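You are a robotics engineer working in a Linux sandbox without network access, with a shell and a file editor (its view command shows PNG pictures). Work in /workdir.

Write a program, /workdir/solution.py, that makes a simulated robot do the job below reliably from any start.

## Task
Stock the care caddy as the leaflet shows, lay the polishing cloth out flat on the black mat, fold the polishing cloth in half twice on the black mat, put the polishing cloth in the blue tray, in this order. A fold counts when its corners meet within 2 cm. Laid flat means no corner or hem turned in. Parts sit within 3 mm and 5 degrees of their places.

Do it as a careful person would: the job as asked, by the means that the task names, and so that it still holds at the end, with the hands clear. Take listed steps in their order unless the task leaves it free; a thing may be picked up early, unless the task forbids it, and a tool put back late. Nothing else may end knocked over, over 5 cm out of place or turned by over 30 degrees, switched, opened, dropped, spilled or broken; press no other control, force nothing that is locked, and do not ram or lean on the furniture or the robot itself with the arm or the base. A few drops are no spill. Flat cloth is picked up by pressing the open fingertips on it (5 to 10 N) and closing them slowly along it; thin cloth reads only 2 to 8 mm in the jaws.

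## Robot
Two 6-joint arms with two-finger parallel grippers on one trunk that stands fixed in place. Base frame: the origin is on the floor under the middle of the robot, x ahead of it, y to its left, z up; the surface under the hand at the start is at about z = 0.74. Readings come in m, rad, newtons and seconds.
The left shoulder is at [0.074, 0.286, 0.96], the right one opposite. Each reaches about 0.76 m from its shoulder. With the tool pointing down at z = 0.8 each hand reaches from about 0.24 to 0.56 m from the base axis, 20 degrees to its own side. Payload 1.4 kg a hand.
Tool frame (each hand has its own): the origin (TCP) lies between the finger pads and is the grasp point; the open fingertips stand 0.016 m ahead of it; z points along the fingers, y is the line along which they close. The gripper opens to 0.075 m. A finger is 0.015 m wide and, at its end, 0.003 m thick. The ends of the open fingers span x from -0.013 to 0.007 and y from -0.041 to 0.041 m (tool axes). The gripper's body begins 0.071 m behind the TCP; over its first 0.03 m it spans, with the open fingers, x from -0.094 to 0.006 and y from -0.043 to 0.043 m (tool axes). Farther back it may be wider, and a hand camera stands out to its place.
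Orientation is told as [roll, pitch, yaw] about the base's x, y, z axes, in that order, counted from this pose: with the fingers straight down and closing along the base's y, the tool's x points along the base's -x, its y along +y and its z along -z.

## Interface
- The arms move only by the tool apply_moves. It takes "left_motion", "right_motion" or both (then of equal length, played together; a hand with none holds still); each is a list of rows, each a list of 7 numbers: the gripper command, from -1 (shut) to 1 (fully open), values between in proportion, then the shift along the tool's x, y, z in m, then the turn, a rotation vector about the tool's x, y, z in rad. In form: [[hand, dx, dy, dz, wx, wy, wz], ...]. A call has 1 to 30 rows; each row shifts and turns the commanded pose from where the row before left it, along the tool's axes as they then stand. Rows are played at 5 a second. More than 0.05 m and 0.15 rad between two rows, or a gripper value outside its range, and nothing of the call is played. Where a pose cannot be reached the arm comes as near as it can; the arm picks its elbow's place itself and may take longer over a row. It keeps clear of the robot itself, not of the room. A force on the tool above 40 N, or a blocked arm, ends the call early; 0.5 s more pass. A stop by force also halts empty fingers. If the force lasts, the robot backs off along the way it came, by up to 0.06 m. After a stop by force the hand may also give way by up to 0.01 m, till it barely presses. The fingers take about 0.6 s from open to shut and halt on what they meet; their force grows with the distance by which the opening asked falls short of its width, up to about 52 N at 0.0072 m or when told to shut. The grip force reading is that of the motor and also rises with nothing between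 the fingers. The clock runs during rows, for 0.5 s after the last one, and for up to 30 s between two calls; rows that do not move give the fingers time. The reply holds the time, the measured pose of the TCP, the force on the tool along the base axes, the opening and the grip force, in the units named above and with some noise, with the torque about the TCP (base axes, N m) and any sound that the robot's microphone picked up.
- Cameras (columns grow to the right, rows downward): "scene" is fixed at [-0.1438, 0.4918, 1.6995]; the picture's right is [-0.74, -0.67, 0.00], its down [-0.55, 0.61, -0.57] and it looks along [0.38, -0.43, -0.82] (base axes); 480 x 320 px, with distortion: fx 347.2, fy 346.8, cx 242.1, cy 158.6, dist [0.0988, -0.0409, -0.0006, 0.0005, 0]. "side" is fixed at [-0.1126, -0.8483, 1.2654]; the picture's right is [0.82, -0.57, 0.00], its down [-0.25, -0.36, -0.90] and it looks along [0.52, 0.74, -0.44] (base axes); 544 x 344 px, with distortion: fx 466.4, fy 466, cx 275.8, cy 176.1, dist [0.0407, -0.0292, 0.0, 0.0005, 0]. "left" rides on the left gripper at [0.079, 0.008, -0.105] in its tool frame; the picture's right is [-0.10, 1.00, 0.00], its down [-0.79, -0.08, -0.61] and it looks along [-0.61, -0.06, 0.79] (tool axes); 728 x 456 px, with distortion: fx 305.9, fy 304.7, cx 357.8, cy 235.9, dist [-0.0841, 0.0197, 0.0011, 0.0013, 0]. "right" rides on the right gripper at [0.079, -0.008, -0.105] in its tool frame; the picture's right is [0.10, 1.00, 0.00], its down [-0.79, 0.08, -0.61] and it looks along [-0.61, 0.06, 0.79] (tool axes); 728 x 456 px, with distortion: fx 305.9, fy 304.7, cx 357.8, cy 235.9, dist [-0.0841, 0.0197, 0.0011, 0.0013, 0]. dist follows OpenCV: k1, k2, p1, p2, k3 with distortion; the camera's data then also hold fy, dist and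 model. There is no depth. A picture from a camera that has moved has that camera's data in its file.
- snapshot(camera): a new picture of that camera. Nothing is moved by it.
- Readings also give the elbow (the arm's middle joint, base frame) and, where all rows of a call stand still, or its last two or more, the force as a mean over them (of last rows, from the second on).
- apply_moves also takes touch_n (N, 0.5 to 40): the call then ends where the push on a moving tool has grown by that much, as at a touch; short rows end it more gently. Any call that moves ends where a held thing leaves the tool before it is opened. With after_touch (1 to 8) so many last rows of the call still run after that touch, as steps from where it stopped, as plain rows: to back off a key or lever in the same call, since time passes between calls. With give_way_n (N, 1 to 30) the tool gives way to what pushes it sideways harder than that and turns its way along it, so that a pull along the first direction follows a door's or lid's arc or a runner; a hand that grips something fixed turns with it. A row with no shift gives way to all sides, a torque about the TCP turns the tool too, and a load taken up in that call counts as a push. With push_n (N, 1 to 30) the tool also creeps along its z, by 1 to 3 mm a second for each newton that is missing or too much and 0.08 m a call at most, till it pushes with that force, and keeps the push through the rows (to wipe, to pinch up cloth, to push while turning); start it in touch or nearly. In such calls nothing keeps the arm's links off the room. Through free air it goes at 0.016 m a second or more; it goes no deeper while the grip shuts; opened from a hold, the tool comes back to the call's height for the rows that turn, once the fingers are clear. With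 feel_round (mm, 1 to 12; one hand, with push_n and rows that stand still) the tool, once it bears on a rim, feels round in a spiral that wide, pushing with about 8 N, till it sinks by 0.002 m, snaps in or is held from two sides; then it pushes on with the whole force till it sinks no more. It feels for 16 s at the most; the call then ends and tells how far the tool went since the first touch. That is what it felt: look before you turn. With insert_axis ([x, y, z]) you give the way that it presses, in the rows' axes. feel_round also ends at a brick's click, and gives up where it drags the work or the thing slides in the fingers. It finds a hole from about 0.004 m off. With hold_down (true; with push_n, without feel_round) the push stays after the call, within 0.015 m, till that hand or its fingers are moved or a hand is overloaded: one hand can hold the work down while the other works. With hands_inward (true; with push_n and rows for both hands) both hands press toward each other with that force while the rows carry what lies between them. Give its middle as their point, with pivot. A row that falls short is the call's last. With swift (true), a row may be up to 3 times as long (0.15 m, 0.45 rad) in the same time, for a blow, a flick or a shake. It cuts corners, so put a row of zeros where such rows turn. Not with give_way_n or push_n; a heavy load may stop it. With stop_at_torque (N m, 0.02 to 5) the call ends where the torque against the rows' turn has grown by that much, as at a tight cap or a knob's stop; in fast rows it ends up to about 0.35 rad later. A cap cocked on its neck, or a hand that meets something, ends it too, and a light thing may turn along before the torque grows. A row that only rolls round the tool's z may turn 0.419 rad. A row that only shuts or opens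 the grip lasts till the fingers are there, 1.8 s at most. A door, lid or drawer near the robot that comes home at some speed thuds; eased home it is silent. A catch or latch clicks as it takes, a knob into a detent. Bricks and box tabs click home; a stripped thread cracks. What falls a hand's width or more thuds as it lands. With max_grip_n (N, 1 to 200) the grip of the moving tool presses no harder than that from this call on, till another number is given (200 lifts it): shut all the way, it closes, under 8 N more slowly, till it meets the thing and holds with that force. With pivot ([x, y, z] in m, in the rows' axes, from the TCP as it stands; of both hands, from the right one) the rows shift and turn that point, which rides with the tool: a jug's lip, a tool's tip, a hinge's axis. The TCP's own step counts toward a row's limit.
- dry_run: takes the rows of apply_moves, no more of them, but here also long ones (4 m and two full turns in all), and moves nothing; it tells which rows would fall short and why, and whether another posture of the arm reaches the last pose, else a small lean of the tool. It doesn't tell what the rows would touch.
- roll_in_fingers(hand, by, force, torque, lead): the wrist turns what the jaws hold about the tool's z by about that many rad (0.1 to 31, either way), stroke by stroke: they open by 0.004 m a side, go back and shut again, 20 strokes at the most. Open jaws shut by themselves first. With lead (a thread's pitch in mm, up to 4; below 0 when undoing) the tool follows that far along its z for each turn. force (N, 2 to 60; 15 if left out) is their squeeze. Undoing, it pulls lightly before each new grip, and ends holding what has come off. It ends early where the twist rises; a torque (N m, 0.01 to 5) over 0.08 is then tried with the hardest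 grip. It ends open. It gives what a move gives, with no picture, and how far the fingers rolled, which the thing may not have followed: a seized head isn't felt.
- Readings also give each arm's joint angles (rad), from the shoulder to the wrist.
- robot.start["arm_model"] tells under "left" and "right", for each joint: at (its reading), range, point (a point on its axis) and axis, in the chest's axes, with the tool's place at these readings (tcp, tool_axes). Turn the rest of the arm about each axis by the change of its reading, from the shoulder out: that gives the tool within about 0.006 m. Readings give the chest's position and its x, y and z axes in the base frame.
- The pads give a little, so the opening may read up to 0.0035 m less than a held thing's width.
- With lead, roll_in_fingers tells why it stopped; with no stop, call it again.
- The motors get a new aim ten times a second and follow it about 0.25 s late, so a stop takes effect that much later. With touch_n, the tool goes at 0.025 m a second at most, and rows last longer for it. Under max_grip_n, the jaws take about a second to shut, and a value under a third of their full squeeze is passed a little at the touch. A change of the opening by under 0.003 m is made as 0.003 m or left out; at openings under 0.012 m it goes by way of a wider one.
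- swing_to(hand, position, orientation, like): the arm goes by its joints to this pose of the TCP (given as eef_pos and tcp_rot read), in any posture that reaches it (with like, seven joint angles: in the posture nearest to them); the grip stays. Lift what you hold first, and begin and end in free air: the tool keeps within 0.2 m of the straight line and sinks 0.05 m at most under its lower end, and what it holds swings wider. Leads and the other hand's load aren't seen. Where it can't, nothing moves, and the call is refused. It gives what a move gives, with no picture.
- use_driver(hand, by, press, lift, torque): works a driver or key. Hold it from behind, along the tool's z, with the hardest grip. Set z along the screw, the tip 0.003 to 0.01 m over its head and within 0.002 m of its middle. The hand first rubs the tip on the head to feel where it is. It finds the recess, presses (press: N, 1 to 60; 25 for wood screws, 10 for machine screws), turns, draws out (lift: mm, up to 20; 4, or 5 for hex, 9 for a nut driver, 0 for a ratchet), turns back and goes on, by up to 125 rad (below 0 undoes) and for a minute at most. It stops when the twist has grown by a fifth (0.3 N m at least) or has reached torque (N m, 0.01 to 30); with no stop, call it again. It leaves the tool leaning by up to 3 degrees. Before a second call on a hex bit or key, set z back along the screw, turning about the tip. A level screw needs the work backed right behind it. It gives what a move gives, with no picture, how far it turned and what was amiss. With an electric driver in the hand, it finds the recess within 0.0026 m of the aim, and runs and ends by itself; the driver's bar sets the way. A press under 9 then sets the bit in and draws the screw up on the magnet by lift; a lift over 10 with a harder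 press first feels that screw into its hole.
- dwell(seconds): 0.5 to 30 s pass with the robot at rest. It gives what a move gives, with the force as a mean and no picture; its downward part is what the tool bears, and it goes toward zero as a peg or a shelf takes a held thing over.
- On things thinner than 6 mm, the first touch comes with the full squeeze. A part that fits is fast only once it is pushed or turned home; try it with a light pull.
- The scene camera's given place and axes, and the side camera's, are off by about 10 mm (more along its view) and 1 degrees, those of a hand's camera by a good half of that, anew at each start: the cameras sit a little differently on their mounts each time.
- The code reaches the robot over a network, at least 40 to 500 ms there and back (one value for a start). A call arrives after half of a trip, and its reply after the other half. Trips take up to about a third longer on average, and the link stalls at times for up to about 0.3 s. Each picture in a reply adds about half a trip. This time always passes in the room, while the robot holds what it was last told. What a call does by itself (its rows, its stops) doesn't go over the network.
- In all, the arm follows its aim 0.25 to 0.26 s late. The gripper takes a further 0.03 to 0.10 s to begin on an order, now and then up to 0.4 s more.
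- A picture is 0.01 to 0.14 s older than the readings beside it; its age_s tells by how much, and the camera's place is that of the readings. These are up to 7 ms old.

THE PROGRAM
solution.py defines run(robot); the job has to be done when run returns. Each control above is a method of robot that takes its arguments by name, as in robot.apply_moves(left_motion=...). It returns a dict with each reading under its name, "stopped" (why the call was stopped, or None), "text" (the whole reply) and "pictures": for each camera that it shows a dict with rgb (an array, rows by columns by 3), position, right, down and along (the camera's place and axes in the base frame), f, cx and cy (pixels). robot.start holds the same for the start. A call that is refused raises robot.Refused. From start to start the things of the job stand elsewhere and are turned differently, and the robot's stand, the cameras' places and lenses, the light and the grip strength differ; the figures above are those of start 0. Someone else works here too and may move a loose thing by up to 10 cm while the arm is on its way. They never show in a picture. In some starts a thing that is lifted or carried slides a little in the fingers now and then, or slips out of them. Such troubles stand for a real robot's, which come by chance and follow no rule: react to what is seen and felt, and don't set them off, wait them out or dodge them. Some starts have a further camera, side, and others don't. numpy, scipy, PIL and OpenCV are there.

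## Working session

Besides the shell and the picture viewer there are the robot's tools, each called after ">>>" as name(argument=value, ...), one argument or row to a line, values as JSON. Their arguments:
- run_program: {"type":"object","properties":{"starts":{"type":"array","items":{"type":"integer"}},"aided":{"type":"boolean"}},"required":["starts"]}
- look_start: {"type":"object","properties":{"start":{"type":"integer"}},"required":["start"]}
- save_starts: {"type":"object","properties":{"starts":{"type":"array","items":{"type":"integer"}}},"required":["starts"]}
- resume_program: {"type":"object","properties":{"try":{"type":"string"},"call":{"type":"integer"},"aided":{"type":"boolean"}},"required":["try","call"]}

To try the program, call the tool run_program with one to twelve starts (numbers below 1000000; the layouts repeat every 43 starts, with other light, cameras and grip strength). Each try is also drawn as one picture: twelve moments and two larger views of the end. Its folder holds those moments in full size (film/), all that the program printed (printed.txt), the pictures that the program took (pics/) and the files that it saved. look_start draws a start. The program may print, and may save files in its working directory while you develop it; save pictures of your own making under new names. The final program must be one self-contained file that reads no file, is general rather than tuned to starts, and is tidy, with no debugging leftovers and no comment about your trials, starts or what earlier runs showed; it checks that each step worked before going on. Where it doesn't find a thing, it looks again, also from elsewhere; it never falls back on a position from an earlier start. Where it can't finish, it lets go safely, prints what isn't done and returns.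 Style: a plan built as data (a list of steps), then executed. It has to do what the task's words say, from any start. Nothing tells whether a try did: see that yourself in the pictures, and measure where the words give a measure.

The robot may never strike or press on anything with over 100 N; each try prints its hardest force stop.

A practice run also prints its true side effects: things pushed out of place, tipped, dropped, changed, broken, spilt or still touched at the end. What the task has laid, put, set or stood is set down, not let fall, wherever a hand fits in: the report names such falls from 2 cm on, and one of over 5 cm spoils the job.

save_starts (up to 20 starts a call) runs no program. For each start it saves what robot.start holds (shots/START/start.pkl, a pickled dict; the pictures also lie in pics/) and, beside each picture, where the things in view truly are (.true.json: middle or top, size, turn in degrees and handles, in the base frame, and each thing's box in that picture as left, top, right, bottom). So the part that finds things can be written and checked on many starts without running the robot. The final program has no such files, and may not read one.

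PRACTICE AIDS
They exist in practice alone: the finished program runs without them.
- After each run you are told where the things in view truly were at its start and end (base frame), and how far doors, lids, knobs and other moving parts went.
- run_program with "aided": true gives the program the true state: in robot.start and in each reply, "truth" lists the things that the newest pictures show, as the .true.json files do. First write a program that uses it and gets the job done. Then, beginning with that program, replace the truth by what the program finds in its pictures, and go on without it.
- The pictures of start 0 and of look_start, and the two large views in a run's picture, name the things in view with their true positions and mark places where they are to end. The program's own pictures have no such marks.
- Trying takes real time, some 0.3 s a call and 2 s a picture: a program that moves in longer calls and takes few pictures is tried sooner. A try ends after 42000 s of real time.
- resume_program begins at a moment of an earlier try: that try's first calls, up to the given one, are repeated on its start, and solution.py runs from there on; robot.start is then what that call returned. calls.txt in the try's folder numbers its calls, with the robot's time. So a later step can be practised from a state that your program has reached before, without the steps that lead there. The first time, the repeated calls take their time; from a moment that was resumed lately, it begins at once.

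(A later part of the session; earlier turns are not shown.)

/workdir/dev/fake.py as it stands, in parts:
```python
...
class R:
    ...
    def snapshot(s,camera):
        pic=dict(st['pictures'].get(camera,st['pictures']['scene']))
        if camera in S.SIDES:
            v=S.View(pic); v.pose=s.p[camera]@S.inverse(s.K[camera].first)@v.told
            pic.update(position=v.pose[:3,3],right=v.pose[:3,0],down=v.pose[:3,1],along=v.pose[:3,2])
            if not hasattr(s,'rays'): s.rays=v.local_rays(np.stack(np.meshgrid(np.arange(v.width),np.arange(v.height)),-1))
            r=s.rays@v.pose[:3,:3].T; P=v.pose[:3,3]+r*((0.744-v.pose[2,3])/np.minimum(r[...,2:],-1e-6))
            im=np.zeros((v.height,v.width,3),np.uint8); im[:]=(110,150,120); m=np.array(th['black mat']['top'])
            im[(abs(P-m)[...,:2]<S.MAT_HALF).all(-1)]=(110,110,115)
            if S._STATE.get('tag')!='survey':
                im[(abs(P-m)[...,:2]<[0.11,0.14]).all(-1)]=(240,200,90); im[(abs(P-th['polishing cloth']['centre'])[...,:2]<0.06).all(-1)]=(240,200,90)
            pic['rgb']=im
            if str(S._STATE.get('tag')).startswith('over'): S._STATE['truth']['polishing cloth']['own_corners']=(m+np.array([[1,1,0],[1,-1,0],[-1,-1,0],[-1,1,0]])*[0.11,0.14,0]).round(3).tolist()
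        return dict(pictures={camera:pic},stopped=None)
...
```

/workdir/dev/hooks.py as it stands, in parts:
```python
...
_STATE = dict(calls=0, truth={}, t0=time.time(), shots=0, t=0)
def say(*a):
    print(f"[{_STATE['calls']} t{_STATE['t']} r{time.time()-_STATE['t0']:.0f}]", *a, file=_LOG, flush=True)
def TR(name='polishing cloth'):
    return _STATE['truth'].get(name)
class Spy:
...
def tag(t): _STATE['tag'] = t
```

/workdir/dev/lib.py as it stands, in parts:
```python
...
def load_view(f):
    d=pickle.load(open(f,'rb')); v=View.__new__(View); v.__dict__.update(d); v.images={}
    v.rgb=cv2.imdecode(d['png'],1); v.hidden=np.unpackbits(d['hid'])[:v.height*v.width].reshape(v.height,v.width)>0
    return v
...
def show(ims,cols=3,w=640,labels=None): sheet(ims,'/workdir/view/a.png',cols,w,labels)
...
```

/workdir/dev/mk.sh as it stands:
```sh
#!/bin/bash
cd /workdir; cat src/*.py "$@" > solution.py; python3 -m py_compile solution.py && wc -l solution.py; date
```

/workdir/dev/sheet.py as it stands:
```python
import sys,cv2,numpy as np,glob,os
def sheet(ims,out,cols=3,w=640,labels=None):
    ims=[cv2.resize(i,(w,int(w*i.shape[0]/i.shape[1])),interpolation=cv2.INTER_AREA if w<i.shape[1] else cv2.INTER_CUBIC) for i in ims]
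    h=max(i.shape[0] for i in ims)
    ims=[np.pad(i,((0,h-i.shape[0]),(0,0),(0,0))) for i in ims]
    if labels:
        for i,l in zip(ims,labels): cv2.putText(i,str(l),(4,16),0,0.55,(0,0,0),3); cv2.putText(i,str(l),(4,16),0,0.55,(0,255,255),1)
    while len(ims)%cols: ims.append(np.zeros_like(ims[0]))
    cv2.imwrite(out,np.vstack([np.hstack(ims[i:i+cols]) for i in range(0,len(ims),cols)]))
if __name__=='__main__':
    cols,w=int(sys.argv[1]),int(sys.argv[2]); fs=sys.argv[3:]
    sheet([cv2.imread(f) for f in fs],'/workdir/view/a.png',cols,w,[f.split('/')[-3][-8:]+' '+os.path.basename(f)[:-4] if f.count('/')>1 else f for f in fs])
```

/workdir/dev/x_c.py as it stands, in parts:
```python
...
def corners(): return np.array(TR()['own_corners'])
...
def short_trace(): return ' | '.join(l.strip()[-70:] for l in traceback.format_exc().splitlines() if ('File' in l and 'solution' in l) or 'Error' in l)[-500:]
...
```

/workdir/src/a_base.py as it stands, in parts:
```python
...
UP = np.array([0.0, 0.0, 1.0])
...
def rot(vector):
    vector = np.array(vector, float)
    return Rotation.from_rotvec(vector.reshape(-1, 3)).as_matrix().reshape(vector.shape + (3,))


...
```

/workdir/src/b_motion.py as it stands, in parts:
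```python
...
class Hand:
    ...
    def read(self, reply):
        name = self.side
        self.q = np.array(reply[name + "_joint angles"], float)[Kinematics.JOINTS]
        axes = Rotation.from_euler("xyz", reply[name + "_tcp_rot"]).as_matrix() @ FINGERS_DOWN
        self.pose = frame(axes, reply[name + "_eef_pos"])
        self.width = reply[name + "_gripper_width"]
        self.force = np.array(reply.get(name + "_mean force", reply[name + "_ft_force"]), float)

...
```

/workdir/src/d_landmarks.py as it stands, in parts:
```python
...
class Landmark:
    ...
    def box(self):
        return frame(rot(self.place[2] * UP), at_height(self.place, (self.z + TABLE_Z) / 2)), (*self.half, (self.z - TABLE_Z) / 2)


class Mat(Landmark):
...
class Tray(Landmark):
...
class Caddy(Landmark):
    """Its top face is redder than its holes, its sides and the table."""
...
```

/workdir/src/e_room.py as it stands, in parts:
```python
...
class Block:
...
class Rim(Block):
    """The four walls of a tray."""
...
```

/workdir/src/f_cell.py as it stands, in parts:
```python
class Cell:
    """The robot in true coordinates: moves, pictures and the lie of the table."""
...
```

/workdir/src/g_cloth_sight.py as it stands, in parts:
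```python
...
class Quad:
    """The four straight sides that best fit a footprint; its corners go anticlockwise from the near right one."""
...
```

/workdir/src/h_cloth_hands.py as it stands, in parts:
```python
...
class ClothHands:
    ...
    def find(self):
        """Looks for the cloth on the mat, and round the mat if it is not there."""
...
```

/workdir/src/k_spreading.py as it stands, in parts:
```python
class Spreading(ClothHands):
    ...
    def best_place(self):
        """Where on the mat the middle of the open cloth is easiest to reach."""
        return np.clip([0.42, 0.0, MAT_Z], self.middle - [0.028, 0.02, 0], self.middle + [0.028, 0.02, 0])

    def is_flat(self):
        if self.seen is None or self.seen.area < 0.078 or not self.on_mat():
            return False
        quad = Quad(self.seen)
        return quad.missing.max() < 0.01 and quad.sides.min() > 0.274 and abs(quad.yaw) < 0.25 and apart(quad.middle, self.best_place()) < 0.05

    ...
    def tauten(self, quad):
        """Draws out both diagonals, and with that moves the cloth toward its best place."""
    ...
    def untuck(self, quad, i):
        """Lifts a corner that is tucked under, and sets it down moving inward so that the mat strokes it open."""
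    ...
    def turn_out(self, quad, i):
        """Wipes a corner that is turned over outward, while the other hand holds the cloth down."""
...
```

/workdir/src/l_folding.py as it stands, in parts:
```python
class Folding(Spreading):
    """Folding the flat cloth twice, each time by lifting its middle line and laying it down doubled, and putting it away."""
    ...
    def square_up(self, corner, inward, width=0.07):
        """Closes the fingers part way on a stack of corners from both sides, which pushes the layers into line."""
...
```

```bash
cd /workdir && python3 - <<'E'
s=open('dev/fake.py').read()
s=s.replace("""            if S._STATE.get('tag')!='survey':
                im[(abs(P-m)[...,:2]<[0.11,0.14]).all(-1)]=(240,200,90); im[(abs(P-th['polishing cloth']['centre'])[...,:2]<0.06).all(-1)]=(240,200,90)
""","""            if S._STATE.get('fake') is not None:
                k=np.array(S._STATE['fake']); im[np.all([np.cross(b-a,P[...,:2]-a)>0 for a,b in zip(k,np.roll(k,-1,0))],axis=0)]=(240,200,90)
            elif S._STATE.get('tag')!='survey':
                im[(abs(P-m)[...,:2]<[0.11,0.14]).all(-1)]=(240,200,90); im[(abs(P-th['polishing cloth']['centre'])[...,:2]<0.06).all(-1)]=(240,200,90)
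""")
open('dev/fake.py','w').write(s)
E
cat > dev/x_smoke.py <<'E'
def run(robot):
    import warnings; warnings.simplefilter('ignore')
    robot = Spy(robot); c = Cell(robot); tag('survey')
    m = np.array(TR('black mat')['top']); c.mat = Mat(np.array([m[0], m[1], 0.0])); t = TR('blue tray'); say(m, t['centre'] if 'centre' in t else t['top'])
    tp = t.get('centre', t.get('top')); c.tray = Tray(np.array([tp[0], tp[1], math.radians(t.get('yaw_deg', 0))])); c.room.things['tray'] = Rim(*c.tray.box())
    t = TR('care caddy'); tp = t.get('centre', t.get('top')); c.caddy = Caddy(np.array([tp[0], tp[1], 0.0])); c.room.things['caddy'] = Block(*c.caddy.box())
    h = Folding(c); h.find_tray = lambda: None
    def lay(mid, half, yaw=0.0, cut=None):
        k = np.array(mid[:2]) + (np.array([[-1,-1,0],[1,-1,0],[1,1,0],[-1,1,0]])*[*half,0] @ rot(-yaw*UP))[:, :2]
        if cut is not None: k = np.roll(k, -cut, 0); k = np.vstack([k[0]+0.12*(k[3]-k[0]), k[0]+0.12*(k[1]-k[0]), k[1:]])
        _STATE['fake'] = k; h.find()
    def t(name, f):
        t0 = time.process_time(); s0 = _STATE['t']
        try: f(); say('ok', name, f'cpu {time.process_time()-t0:.1f} sim {_STATE["t"]-s0:.0f}')
        except Hindered as e: say('HINDERED', name, e)
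        except Exception: say('ERROR', name, short_trace())
    b = h.best_place()
    lay(m+[0.16,0.36,0], (0.06,0.08), 0.4); t('drape', h.spread)
    lay(b, (0.1415,0.1415), 0.05); say('flat', h.is_flat()); t('fold1', h.fold_once)
    lay(b+[0.02,0.01,0], (0.139,0.139), 0.1); t('tauten', lambda: h.tauten(Quad(h.seen)))
    for i in range(4):
        lay(b, (0.1415,0.1415), 0.05, i); q = Quad(h.seen); t(f'untuck{i}', lambda: h.untuck(q, i)); t(f'turn{i}', lambda: h.turn_out(q, i))
    ex = max(m[0], 0.42)
    lay([ex-0.06, b[1]], (0.074,0.145), 0.03); t('fold2', h.fold_again)
    lay([ex-0.06, m[1]+0.03], (0.075,0.075), 0.03); q = Quad(h.seen); t('square', lambda: h.square_up(q.corners[0], q.inwards[0])); t('put', h.put_away)
E
dev/mk.sh dev/hooks.py dev/x_c.py dev/x_smoke.py; python3 - <<'E'
import json,glob
R=[]
for s in range(43):
    th={}
    for f in glob.glob(f'/workdir/shots/{s}/pics/*.true.json'):
        for t in json.load(open(f))['things']: th[t['name']]=t
    if 'black mat' in th: R.append((s,th['black mat']['top'][:2]))
print(sorted(R,key=lambda r:r[1][0]))
print(th['blue tray'],th['care caddy'])
E
time ./py dev/fake.py 8 4000
```

```text
2579 solution.py
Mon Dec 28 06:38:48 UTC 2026
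[(0, [0.353, 0.03]), (2, [0.353, 0.13]), (4, [0.353, 0.03]), (5, [0.353, -0.07]), (7, [0.353, 0.03]), (17, [0.353, -0.07]), (22, [0.353, 0.08]), (23, [0.353, -0.12]), (28, [0.353, 0.03]), (30, [0.353, 0.08]), (33, [0.353, 0.03]), (34, [0.353, 0.03]), (39, [0.353, -0.12]), (40, [0.353, -0.02]), (6, [0.403, -0.07]), (9, [0.403, -0.12]), (11, [0.403, 0.08]), (12, [0.403, 0.08]), (14, [0.403, 0.08]), (16, [0.403, -0.02]), (18, [0.403, -0.02]), (20, [0.403, -0.07]), (21, [0.403, -0.02]), (24, [0.403, -0.02]), (29, [0.403, 0.03]), (37, [0.403, -0.07]), (1, [0.453, -0.02]), (3, [0.453, 0.03]), (8, [0.453, -0.07]), (10, [0.453, -0.12]), (15, [0.453, 0.03]), (25, [0.453, -0.07]), (26, [0.453, 0.03]), (27, [0.453, 0.03]), (32, [0.453, 0.03]), (35, [0.453, -0.07]), (36, [0.453, -0.02]), (38, [0.453, -0.07]), (42, [0.453, -0.02]), (13, [0.503, -0.02]), (19, [0.503, -0.02]), (31, [0.503, 0.08]), (41, [0.503, -0.02])]
{'name': 'blue tray', 'centre': [0.398, 0.294, 0.75], 'size': [0.205, 0.205, 0.02], 'yaw': -87.0, 'tilt': 0, 'foot_top_z': [0.74, 0.76], 'box': [469, 55, 661, 232]} {'name': 'care caddy', 'centre': [0.523, -0.345, 0.753], 'size': [0.176, 0.136, 0.026], 'yaw': -90.0, 'tilt': 0, 'foot_top_z': [0.74, 0.766], 'box': [86, 246, 212, 322]}
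[0 t0 r1] [ 0.453 -0.07   0.744] [0.41, 0.253, 0.75]
[8 t7.2 r2]   act drape 0.06 ['-']
[22 t34.6 r2] ok drape cpu 0.8 sim 27
[25 t38.6 r3] flat True
[26 t38.6 r3]   team [(np.float64(0.1), -87), (np.float64(0.13), -267)]
[41 t60.6 r4] ok fold1 cpu 0.9 sim 22
[72 t87.6 r5] ok tauten cpu 0.9 sim 24
[102 t118.0 r6] ok untuck0 cpu 0.5 sim 28
[113 t131.0 r6] ok turn0 cpu 0.3 sim 13
[143 t163.8 r7] ok untuck1 cpu 0.6 sim 30
[154 t176.6 r7] ok turn1 cpu 0.3 sim 13
[184 t211.6 r8] ok untuck2 cpu 0.6 sim 32
[195 t224.4 r9] ok turn2 cpu 0.3 sim 13
[225 t255.6 r10] ok untuck3 cpu 0.5 sim 28
[236 t269.0 r10] ok turn3 cpu 0.3 sim 13
[255 t289.4 r11] HINDERED fold2 the cloth is not where it was seen
[270 t306.0 r11] ok square cpu 0.3 sim 14
[284 t325.6 r12] ok put cpu 0.3 sim 20

real	0m12.429s
user	0m12.174s
sys	0m0.434s
```

```bash
cd /workdir && python3 - <<'E'
s=open('dev/x_smoke.py').read()
s=s.replace("t('fold2', h.fold_again)","""p0 = h.pinch
    def p1(*a, **k):
        _STATE['fake'] = np.array([ex-0.06, b[1]]) + np.array([[-1,-1],[1,-1],[1,1],[-1,1]])*[0.074,0.115]; h.pinch = p0; return p0(*a, **k)
    h.pinch = p1; t('fold2', h.fold_again); h.pinch = p0""")
open('dev/x_smoke.py','w').write(s)
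E
dev/mk.sh dev/hooks.py dev/x_c.py dev/x_smoke.py; for s in 0 2 23 5 9 11 10 13 31; do echo "== $s"; ./py dev/fake.py $s 4000 | grep -v " ok \|flat True"; done
```

```text
2582 solution.py
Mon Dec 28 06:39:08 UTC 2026
== 0
[0 t0 r1] [0.353 0.03  0.744] [0.276, 0.393, 0.75]
[10 t11.2 r2]   act drape 0.06 ['2']
[28 t38.0 r4]   team [(np.float64(0.1), -87), (np.float64(0.11), -267)]
[258 t294.8 r11] HINDERED fold2 the cloth is not where it was seen

== 2
[0 t0 r1] [0.353 0.13  0.744] [0.284, 0.485, 0.75]
[10 t11.4 r2]   act drape 0.06 ['-']
[28 t40.4 r4]   team [(np.float64(0.13), -87), (np.float64(0.09), -267)]
[244 t277.4 r11] HINDERED fold2 the cloth is not where it was seen

== 23
[0 t0 r1] [ 0.353 -0.12   0.744] [0.31, 0.215, 0.75]
[10 t11.0 r3]   act drape 0.06 ['-']
[28 t38.0 r4]   team [(np.float64(0.08), -87), (np.float64(0.14), -267)]
[244 t276.4 r11] HINDERED fold2 the cloth is not where it was seen

== 5
[0 t0 r1] [ 0.353 -0.07   0.744] [0.283, 0.285, 0.75]
[8 t7.2 r2]   act drape 0.06 ['1']
[26 t37.0 r3]   team [(np.float64(0.09), -87), (np.float64(0.13), -267)]
[256 t291.2 r11] HINDERED fold2 the cloth is not where it was seen

== 9
[0 t0 r1] [ 0.403 -0.12   0.744] [0.329, 0.221, 0.75]
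[8 t7.2 r2]   act drape 0.06 ['-']
[26 t36.4 r3]   team [(np.float64(0.09), -87), (np.float64(0.14), -267)]
[256 t289.4 r11] HINDERED fold2 the cloth is not where it was seen

== 11
[0 t0 r1] [0.403 0.08  0.744] [0.357, 0.417, 0.75]
[8 t8.0 r2]   act drape 0.07 ['-']
[26 t35.0 r3]   team [(np.float64(0.12), -88), (np.float64(0.1), -268)]
[256 t288.2 r10] HINDERED fold2 the cloth is not where it was seen

== 10
[0 t0 r1] [ 0.453 -0.12   0.744] [0.402, 0.21, 0.75]
[8 t7.4 r2]   act drape 0.06 ['1']
[26 t35.6 r3]   team [(np.float64(0.09), -87), (np.float64(0.14), -267)]
[255 t286.4 r10] HINDERED fold2 the cloth is not where it was seen

== 13
[0 t0 r1] [ 0.503 -0.02   0.744] [0.437, 0.3, 0.75]
[8 t7.8 r2]   act drape 0.06 ['1']
[26 t37.8 r3]   team [(np.float64(0.11), -87), (np.float64(0.12), -267)]
[242 t276.6 r10] HINDERED fold2 the cloth is not where it was seen

== 31
[0 t0 r1] [0.503 0.08  0.744] [0.447, 0.4, 0.75]
[8 t8.0 r2]   act drape 0.06 ['-']
[25 t36.8 r3] flat False
[26 t36.8 r3]   team [(np.float64(0.13), -88), (np.float64(0.11), -268)]
[255 t287.0 r10] HINDERED fold2 the cloth is not where it was seen
```

```bash
cd /workdir && ./py dev/fake.py 8 4000 | tail -5; ls /tmp/fake/start8/views | tail -8; cat dev/lib.py; cat dev/x_g.py | head -80
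```

```text
[236 t269.0 r10] ok turn3 cpu 0.3 sim 13
[255 t289.4 r10] HINDERED fold2 the cloth is not where it was seen
[270 t306.0 r11] ok square cpu 0.3 sim 14
[284 t325.6 r11] ok put cpu 0.3 sim 20

310_left.pkl
311_right.pkl
335_left.pkl
336_right.pkl
339_left.pkl
340_right.pkl
364_left.pkl
365_right.pkl
import sys,pickle,glob,json,os
_ns={}
for f in sorted(glob.glob('/workdir/src/*.py')): exec(compile(open(f).read(),f,'exec'),globals())
sys.path.insert(0,'/workdir/dev')
from sheet import sheet
np.set_printoptions(precision=4,suppress=True,linewidth=160)
def start(s): return pickle.load(open(f'/workdir/shots/{s}/start.pkl','rb'))
def truth(s):
    th={}
    for f in glob.glob(f'/workdir/shots/{s}/pics/*.true.json'):
        for t in json.load(open(f))['things']: th[t['name']]=t
    return th
STARTS=sorted(int(x) for x in os.listdir('/workdir/shots'))
def zoom(im,x0,y0,x1,y1,k=3,step=20,gain=1.0):
    c=cv2.resize(np.clip(im[y0:y1,x0:x1]*gain,0,255).astype(np.uint8),None,fx=k,fy=k,interpolation=cv2.INTER_CUBIC)
    for x in range(-(-x0//step)*step,x1,step):
        X=int((x-x0+.5)*k); cv2.line(c,(X,0),(X,8),(0,0,255)); cv2.putText(c,str(x),(X-12,20),0,0.38,(0,0,255))
        for y in range(-(-y0//step)*step,y1,step): cv2.circle(c,(X,int((y-y0+.5)*k)),1,(0,0,255),-1)
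    for y in range(-(-y0//step)*step,y1,step):
        Y=int((y-y0+.5)*k); cv2.putText(c,str(y),(0,Y+4),0,0.38,(0,0,255))
    return c
def load_view(f):
    d=pickle.load(open(f,'rb')); v=View.__new__(View); v.__dict__.update(d); v.images={}
    v.rgb=cv2.imdecode(d['png'],1); v.hidden=np.unpackbits(d['hid'])[:v.height*v.width].reshape(v.height,v.width)>0
    return v
def views(run,tag=None):
    vs=[load_view(f) for f in sorted(glob.glob(f'{run}/views/*.pkl'))]
    return [v for v in vs if tag is None or str(v.tag).startswith(tag)]
def marked(v):
    im=v.rgb[...,::-1].copy(); c=v.truth.get('polishing cloth')
    if c:
        for i,p in enumerate(v.project(np.array(c['own_corners']))):
            if np.isfinite(p).all() and abs(p).max()<3000: cv2.circle(im,tuple(np.round(p).astype(int)),7,[(0,0,255),(255,0,0),(255,0,255),(255,255,0)][i],2)
    return im
def ortho(vs,centre,half=0.27,z=MAT_Z+0.003,step=0.001):
    g=level_grid([*centre[:2],0],(half,half),step,z); acc=np.zeros(g.shape,np.float32); best=np.full(g.shape[:2],-9.0)
    for v in vs:
        px=v.project(g); ok=sample((~v.hidden).astype(np.float32),px)>.99
        d=g-v.pose[:3,3]; sc=np.where(ok,-np.linalg.norm(d[...,:2],axis=2),-9); up=sc>best
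        acc[up]=sample(v.rgb,px)[up]; best=np.maximum(best,sc)
    return acc[...,::-1].astype(np.uint8).copy(),g
def drawtop(vs,centre,half=0.27,z=MAT_Z+0.003,tips=True):
    im,g=ortho(vs,centre,half,z); P=lambda p:(int(round((p[1]-g[0,0,1])/.001)),int(round((p[0]-g[0,0,0])/.001)))
    f=Footprint(vs,centre,half,z)
    if tips:
        for t in f.tips(): cv2.line(im,P(t.point),P(t.point-0.015*t.inward),(0,0,255),2)
    for i,p in enumerate(vs[0].truth['polishing cloth']['own_corners']): cv2.circle(im,P(p),6,[(0,0,255),(255,0,0),(255,0,255),(255,255,0)][i],2)
    return im[::-1,::-1].copy()
def show(ims,cols=3,w=640,labels=None): sheet(ims,'/workdir/view/a.png',cols,w,labels)
class Still:
    Refused=RuntimeError
    def __init__(s,n): s.start=start(n)
def cell_at(n,mat=None):
    c=Cell(Still(n)); m=truth(n)['black mat']['top'] if mat is None else mat; c.mat=Mat([m[0],m[1],0]); return c
def virtual(c,side,pose,width,otherpose=None):
    v=View(c.rig.robot.start['pictures'][side]); v.pose=pose@c.arms[side].mount(); v.hidden=gripper_mask(v,c.arms[side].finger_mount,width)
    if otherpose is not None: v.hide_balls(*c.balls(SIDES[1-SIDES.index(side)],otherpose,width))
    return v

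def square_up(c, h, depth=0.012, w=0.018, force=6, s='right', W=0.07, inw=None):
    k = corners().mean(0); inw = unit((np.array(TR()['centre']) - k)*[1, 1, 0])
    c.travel({other_side(s): c.home(other_side(s))}); tray = c.room.things.pop('tray')
    p = at_height(k + depth*inw, MAT_Z); _, yaw, lean = h.options(s, Grasp(p, inw))[0]; pose = with_tips_at(p, tool_axes(yaw, lean)); say(math.degrees(yaw), math.degrees(heading(inw)), lean)
    c.travel({s: c.above(s, pose, 0.05)}, {s: W}, rest=1); shot(c, s, 'before'); settle(c, {s: pose}, force); say(c.hands[s].force, c.tips(s))
    c.set_grips({s: grip_for(w)}, int((W-w)/0.008)+1); meet('shut'); c.set_grips({s: grip_for(0.045)}, 3)
    c.move({s: c.above(s, c.pose(s), 0.05)}, {s: grip_for(0.045)}); c.set_grips({s: 1.0}); shot(c, s, 'squared'); c.room.things['tray'] = tray
def carry2(c, h, kind, W=0.06, force=6, depth=0.022):
    f = h.overview(); near = square(f)[4]; s = 'left'; c.travel({'right': c.home('right')}); hand = c.hands[s]
    apex = near[np.argmax(near @ (X+Y))]; out = unit(apex - near[np.argmin(near @ (X+Y))]); tray = c.room.things['tray'].pose
    ty = rot(wrap(heading(tray[:3, 0]), math.pi/2)*UP) @ Y; tx = np.cross(ty, UP); mid = at_height(tray[:3, 3], MAT_Z)
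    p = at_height(apex - depth*out, MAT_Z); yaw = heading(out); way = unit(tx+ty); end = mid + (0.112-depth)*way; yaw2 = heading(way)
    pose = with_tips_at(p, tool_axes(yaw, h.on_table(s, p, [yaw])[0]))
    c.travel({s: c.above(s, pose, 0.06)}, {s: W}, rest=1); settle(c, {s: pose}, force); close(c, [s], W, 7); shot(c, s, 'carry shut'); say(hand.width)
    if kind == 'hang':
        poses = [c.leaning(s, at_height(p - b*out, MAT_Z + z), tool_axes(yaw)) for b, z in ((0.005, 0.07), (0.04, 0.14), (0.08, 0.215))]
        poses += [c.leaning(s, at_height(end - back*way, MAT_Z + z), tool_axes(yaw2)) for back, z in [(0.18, 0.215), (0.17, 0.17), (0.14, 0.14), (0.08, 0.10), (0.035, 0.06), (0.01, 0.03), (0, 0.008)]]
    else:
        start = end - 0.09*way
        poses = [c.leaning(s, at_height(p + share*(start-p), MAT_Z + z), tool_axes(yaw + share*(yaw2-yaw))) for share, z in ((0.03, 0.03), (0.15, 0.05), (0.6, 0.055), (1, 0.055))]
        poses += [c.leaning(s, at_height(end - back*way, MAT_Z + z), tool_axes(yaw2)) for back, z in [(0.04, 0.04), (0.005, 0.025), (0, 0.008)]]
    c.move({s: poses[:4]}, {s: -1.0}, speed=0.13); shot(c, s, 'carry top'); c.move({s: poses[4:]}, speed=0.13); meet('held')
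    c.set_grips({s: grip_for(0.03)}, 3); c.move({s: c.above(s, c.pose(s), 0.06)})
    c.travel({s: c.stance(s, mid + [-0.02, 0, 0.12], 0.0)}, {s: OPEN_WIDTH}); shot(c, s, 'tray')
VAR.update(K1=lambda c, h, n: [square_up(c, h), carry2(c, h, 'drag'), square_up(c, h, s='left', W=0.055)], K2=lambda c, h, n: [square_up(c, h, depth=0.008, w=0.014), carry2(c, h, 'hang'), square_up(c, h, s='left', W=0.055)])
```

```bash
cd /workdir && cat > /tmp/v.py <<'E'
from lib import *
fs=sorted(glob.glob('/tmp/fake/start8/views/24*.pkl')+glob.glob('/tmp/fake/start8/views/25*.pkl')); import time
fs=[f for f in fs if time.time()-os.path.getmtime(f)<300]; print(fs)
ims=[]
for f in fs[-6:]:
    v=load_view(f); im=v.rgb[...,::-1].copy(); im[v.hidden]//=3; ims.append(im)
show(ims,3,500,[f[-14:] for f in fs[-6:]])
E
cp /tmp/v.py dev/t_v.py; ./py dev/t_v.py
```

```text
['/tmp/fake/start8/views/242_right.pkl', '/tmp/fake/start8/views/248_left.pkl', '/tmp/fake/start8/views/249_right.pkl', '/tmp/fake/start8/views/252_left.pkl', '/tmp/fake/start8/views/253_right.pkl', '/tmp/fake/start8/views/255_right.pkl', '/tmp/fake/start8/views/257_left.pkl', '/tmp/fake/start8/views/258_right.pkl']
```

View /workdir/view/a.png

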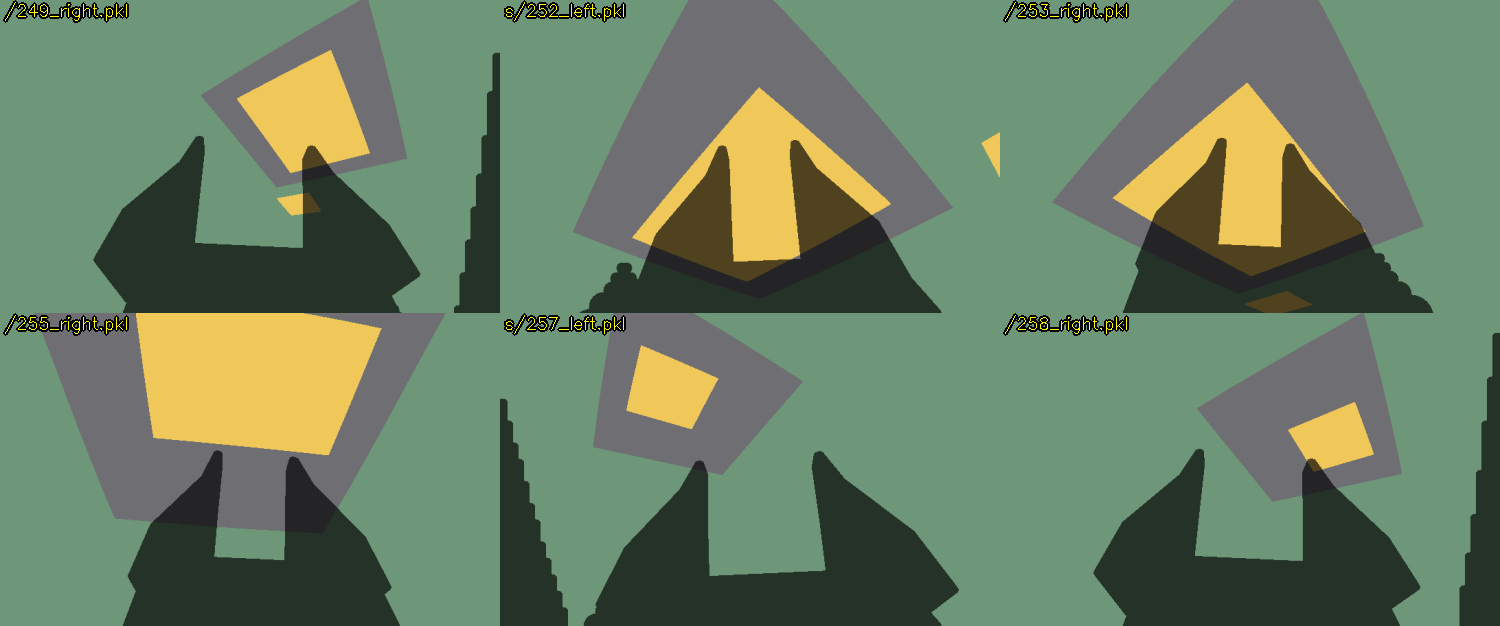

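```bash
cd /workdir && cat dev/x_f.py | cut -c1-260
```

```text
def seen_corners(h, view, expected, within=0.03):
    f = h.footprint([view], np.mean(expected, axis=0), 0.22); out = []
    mid = f.middle
    for p, d in expected_dirs(expected, h.bulk):
        near = f.outline[np.linalg.norm((f.outline - p)[:, :2], axis=1) < within + 0.02]
        out.append(near[np.argmax(near @ d)] if len(near) else p)
    return np.array(out)
def expected_dirs(points, bulk):
    return [(p, unit((p - bulk)*[1, 1, 0])) for p in points]
def settle(c, poses, force):
    c.move({s: [raised(p, 0.018), raised(p, 0.008)] for s, p in poses.items()}, speed=0.12, rest=1); c.rig.trim(list(poses))
    c.move({s: p for s, p in poses.items()}, speed=0.12, rest=2)
    deeper = {s: np.clip((force - c.hands[s].force[2]) / 450, -0.012, 0.012) for s in poses}
    c.shift({s: -deeper[s]*UP for s in poses}, rest=1)
def close(c, sides, W, rows=5):
    grips = [grip_for(w) for w in np.linspace(W, 0.006, rows)] + [-1.0]
    for _ in range(2):
        if not c.rig.play({s: [(c.hands[s].goal, g) for g in grips if g <= c.hands[s].grip] for s in sides}): break
def legs(c, s, pts, along):
    d = (pts - c.tips(s)) @ along; return (d*1000).round().astype(int).tolist(), int(1000*d.sum())
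def fold1(c, h, near, way=-1, W=0.045, force=7, inset=0.012, taut=0.008, wipe=0.025):
    o = near[np.argsort(-near[:, 1])]; ends = {'left': o[:2], 'right': o[2:]}; h.bulk = near.mean(0); way = way*X
    ends = {s: p[np.argsort(p[:, 0])] for s, p in ends.items()}; k = corners()
    ids = {s: [int(np.argmin(np.linalg.norm(k-p, axis=1))) for p in ends[s]] for s in SIDES}
    across = unit(ends['left'].mean(0) - ends['right'].mean(0)); ridge = heading(across); along = np.cross(across, UP)
    points = {s: ends[s].mean(0) - c.hands[s].sign*inset*across for s in SIDES}; mid = np.mean(list(points.values()), axis=0)
    end = at_height(h.middle, 0); end[0] = max(h.middle[0] - 0.10, 0.27) if way[0] < 0 else max(h.middle[0] + 0.0, 0.42); tracks = {}
    for s, p in points.items():
        turn = wrap(math.pi/2 - ridge, math.pi); off = rot(turn*UP) @ (p - mid) * (1 + taut/0.256)
        st = [(at_height(p, MAT_Z + z), 0.0) for z in (0.07, 0.13, 0.185)] + [(at_height(end - back*way, MAT_Z + z) + off, 1.0) for back, z in PROFILE]
        g = Grasp(at_height(p, MAT_Z), -way)
        tracks[s] = [h.track(s, g, (cost + 3*abs(wrap(yaw-ridge, math.pi)) + 2*(math.sin(yaw)*c.hands[s].sign > 0), yaw, lean), st, turn) for cost, yaw, lean in h.options(s, g, ridge)]
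    best = h.best_pair(tracks); say('double', [(round(t.cost, 2), round(math.degrees(t.yaw))) for t in best], ids)
    poses = {t.side: t.poses[0] for t in best}
    c.travel({s: c.above(s, p, 0.11) for s, p in poses.items()}, dict.fromkeys(SIDES, W), rest=1); tag('y hover')
    for s in SIDES:
        pts = seen_corners(h, c.look(s), ends[s]); say(s, 'hover seen', legs(c, s, pts, along), 'true', legs(c, s, corners()[ids[s]], along), 'over', legs(c, s, ends[s], along))
        poses[s] = shifted(poses[s], along*((pts.mean(0) - points[s]) @ along)); ends[s] = pts
    settle(c, poses, force); tag('y down')
    for s in SIDES:
        pts = seen_corners(h, c.look(s), ends[s]); say(s, 'down seen', legs(c, s, pts, along), 'true', legs(c, s, corners()[ids[s]], along), 'hover', legs(c, s, ends[s], along), c.hands[s].force, 'roll', round(c.pose(s)[2, 1], 3))
    close(c, SIDES, W); tag('x shut')
    for s in SIDES:
        pts = seen_corners(h, c.look(s), ends[s] + np.outer([1, -1], W/2*along)); say(s, 'shut seen', legs(c, s, pts, along), 'true', legs(c, s, corners()[ids[s]], along), c.hands[s].width)
    c.move({t.side: [shifted(p, poses[t.side][:3, 3] - t.poses[0][:3, 3]) for p in t.poses[1:4]] + t.poses[4:5] for t in best}, speed=0.13); meet('top')
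    c.move({t.side: t.poses[5:] for t in best}, speed=0.13); meet('held')
    release(c, SIDES, way, wipe); meet('free')
def release(c, sides, way, wipe, W=0.045):
    c.rig.play({s: [(shifted(c.hands[s].goal, share*W/2*way), grip_for(share*W)) for share in (0.25, 0.5, 0.75, 1, 1)] for s in sides})
    c.shift({s: wipe*way + 0.006*UP for s in sides}, speed=0.06); c.move({s: c.above(s, c.pose(s), 0.06) for s in sides}, persist=True)
PROFILE = [(0.21, 0.185), (0.205, 0.135), (0.19, 0.115), (0.13, 0.105), (0.07, 0.06), (0.03, 0.025), (0.008, 0.012), (0, 0.004)]

def strip_ends(f, p, e, along):
    """extent of the strip along its length, near its fold edge and near its open edge"""
    o = f.outline - p; u, v = o @ along, o @ e; out = []
    for side in (-1, 1):
        part = side*u > 0.06; q = o[part]
        out.append([q[np.argmax(q @ (side*along + k*e))] + p for k in (-1, 1)])
    return np.array(out)


def fold2(c, h, near, s1=0.012, W1=0.075, lift=0.04, share=0.5, W2=0.05, f2=3, wipe=0.025, sg=1, drag=0.06, bias=0.0035, tilt=0.0):
    o = near[np.argsort(-near[:, 0])]; fold, free = o[:2].mean(0), o[2:].mean(0); along = unit(o[2]-o[3] if o[2, 1] > o[3, 1] else o[3]-o[2]); e = np.cross(UP, along)
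    s = 'right' if h.middle[1] < 0.03 else 'left'; O = other_side(s); c.travel({O: c.home(O)})
    def measure(t, p):
        tag(t); f = h.footprint([c.look(s)], p, 0.22); E = strip_ends(f, p, e, along); d = (E - c.tips(s)); k = corners() - c.tips(s); a = c.pose(s)[:3, 1]; b = np.cross(UP, a)
        say(t, 'seen', (d @ a*1000).round().tolist(), (d @ b*1000).round().tolist(), 'true', (k @ a*1000).round(), (k @ b*1000).round(), c.hands[s].width)
        mid = f.outline[np.abs((f.outline - p) @ along) < 0.03]; return E, mid[np.argmax(mid @ e)]
    def pose_at(p): yaw = heading(-e); return with_tips_at(at_height(p, MAT_Z), tool_axes(yaw, h.on_table(s, at_height(p, MAT_Z), [yaw])[0]))
    p = fold + s1*e
    c.travel({s: c.above(s, pose_at(free - 0.06*e), 0.12)}, {s: W1}, rest=1); E, _ = measure('y hover', p)
    along = unit(E[1, 1] - E[0, 1]); e = np.cross(UP, along); p = p + along*((E[:, 1].mean(0) - p) @ along - sg*bias); pose = pose_at(p)
    c.move({s: c.above(s, pose, 0.04)}); settle(c, {s: pose}, 7); close(c, [s], W1, 8)
    c.move({s: raised(pose, lift)}, speed=0.1, persist=True); c.move({s: raised(pose, lift/2)})
    c.set_grips({s: grip_for(0.04)}, 3); p = p + 0.04*e
    c.move({s: c.above(s, c.pose(s), 0.08)}); c.move({s: c.above(s, pose_at(p), 0.11)}, {s: grip_for(W2)}, rest=1); E, rim = measure('x ridge', p)
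    along = unit(E[1, 1] - E[0, 1]); e = np.cross(UP, along)
    p = p + e*((rim - p) @ e - 0.14*(1-share)); p = p + along*((E[:, 1].mean(0) - p) @ along - sg*bias); pose = pose_at(p); yaw = heading(-e)
    settle(c, {s: pose}, f2); close(c, [s], W2, 6); measure('y again', p)
    way = sg*Y; end = at_height([p[0], h.middle[1] + sg*0.10], 0)
    prof = [(0.135+drag, 0.15), (0.13+drag, 0.105), (0.115+drag, 0.09), (0.07+drag, 0.075), (0.025+drag, 0.045), (drag, 0.025), (0.008, 0.016), (0, 0.008)]
    poses = [c.leaning(s, at_height(p, MAT_Z + z), tool_axes(yaw)) for z in (0.06, 0.11, 0.15)]
    poses += [c.leaning(s, at_height(end - back*way, MAT_Z + z), rot(tilt*min(1, i/5)*np.cross(UP, way)) @ tool_axes(0.0)) for i, (back, z) in enumerate(prof)]
    c.move({s: poses}, speed=0.13); meet('held')
    if tilt: c.set_grips({s: grip_for(0.014)}, 2); c.shift({s: 0.055*way + 0.004*UP}, speed=0.08); c.shift({s: 0.06*UP + 0.01*way})
    else: release(c, [s], way, wipe)
    shot(c, s, 'free')
def carry(c, h, kind='drag', W=0.04, force=6):
    f = h.overview(); near = square(f)[4]; s = 'left'; c.travel({'right': c.home('right')}); hand = c.hands[s]
    o = near[np.argsort(-near[:, 1])]; edge = o[:2][np.argsort(-o[:2, 0])]; out = np.cross(UP, unit(edge[0]-edge[1])); tray = c.room.things['tray'].pose
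    ty = rot(wrap(heading(tray[:3, 0]), math.pi/2)*UP) @ Y; tx = np.cross(ty, UP); mid = at_height(tray[:3, 3], MAT_Z)
    p = edge.mean(0) - (W/2 - 0.006)*out; yaw = heading(out) - math.pi/2; way = ty; end = mid + (0.078 - W + 0.006)*ty; yaw2 = heading(tx)
    p = at_height(p, MAT_Z + 0.002); pose = with_tips_at(p, tool_axes(yaw, h.on_table(s, p, [yaw])[0]))
    c.travel({s: c.above(s, pose, 0.06)}, {s: W}, rest=1); settle(c, {s: pose}, force)
    c.rig.play({s: [(shifted(hand.goal, -(W-w)/2*out), grip_for(w)) for w in list(np.linspace(W, 0.006, int(W/0.008))) + [0]]}); shot(c, s, 'carry shut'); say(hand.width)
    p = c.tips(s)
    if kind == 'hang':
        poses = [c.leaning(s, at_height(p - b*out, MAT_Z + z), tool_axes(yaw)) for b, z in ((0.005, 0.05), (0.03, 0.1), (0.05, 0.155))]
        prof = [(0.11, 0.155), (0.11, 0.118), (0.10, 0.10), (0.06, 0.075), (0.03, 0.045), (0.0, 0.022), (0, 0.01)]
    else:
        poses = [c.leaning(s, at_height(p + 0.02*out, MAT_Z + 0.04), tool_axes(yaw))]
        prof = [(0.2, 0.05), (0.12, 0.05), (0.06, 0.04), (0.02, 0.03), (0, 0.02), (0, 0.01)]
    poses += [c.leaning(s, at_height(end - back*way, MAT_Z + z), tool_axes(yaw2)) for back, z in prof]
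    c.move({s: poses[:4]}, {s: -1.0}, speed=0.13); shot(c, s, 'carry top'); c.move({s: poses[4:]}, speed=0.13); meet('held')
    release(c, [s], way, 0.008, 0.03)
    c.travel({s: c.stance(s, mid + [-0.02, 0, 0.12], 0.0)}, {s: OPEN_WIDTH}); shot(c, s, 'tray')
VAR = dict(N=lambda *a: fold1(*a, way=-1), F=lambda *a: fold1(*a, way=1), H=lambda c, h, n: [fold2(c, h, n), carry(c, h)],
           I=lambda c, h, n: [fold2(c, h, n, tilt=0.6, bias=0.001), carry(c, h, 'hang')])
```

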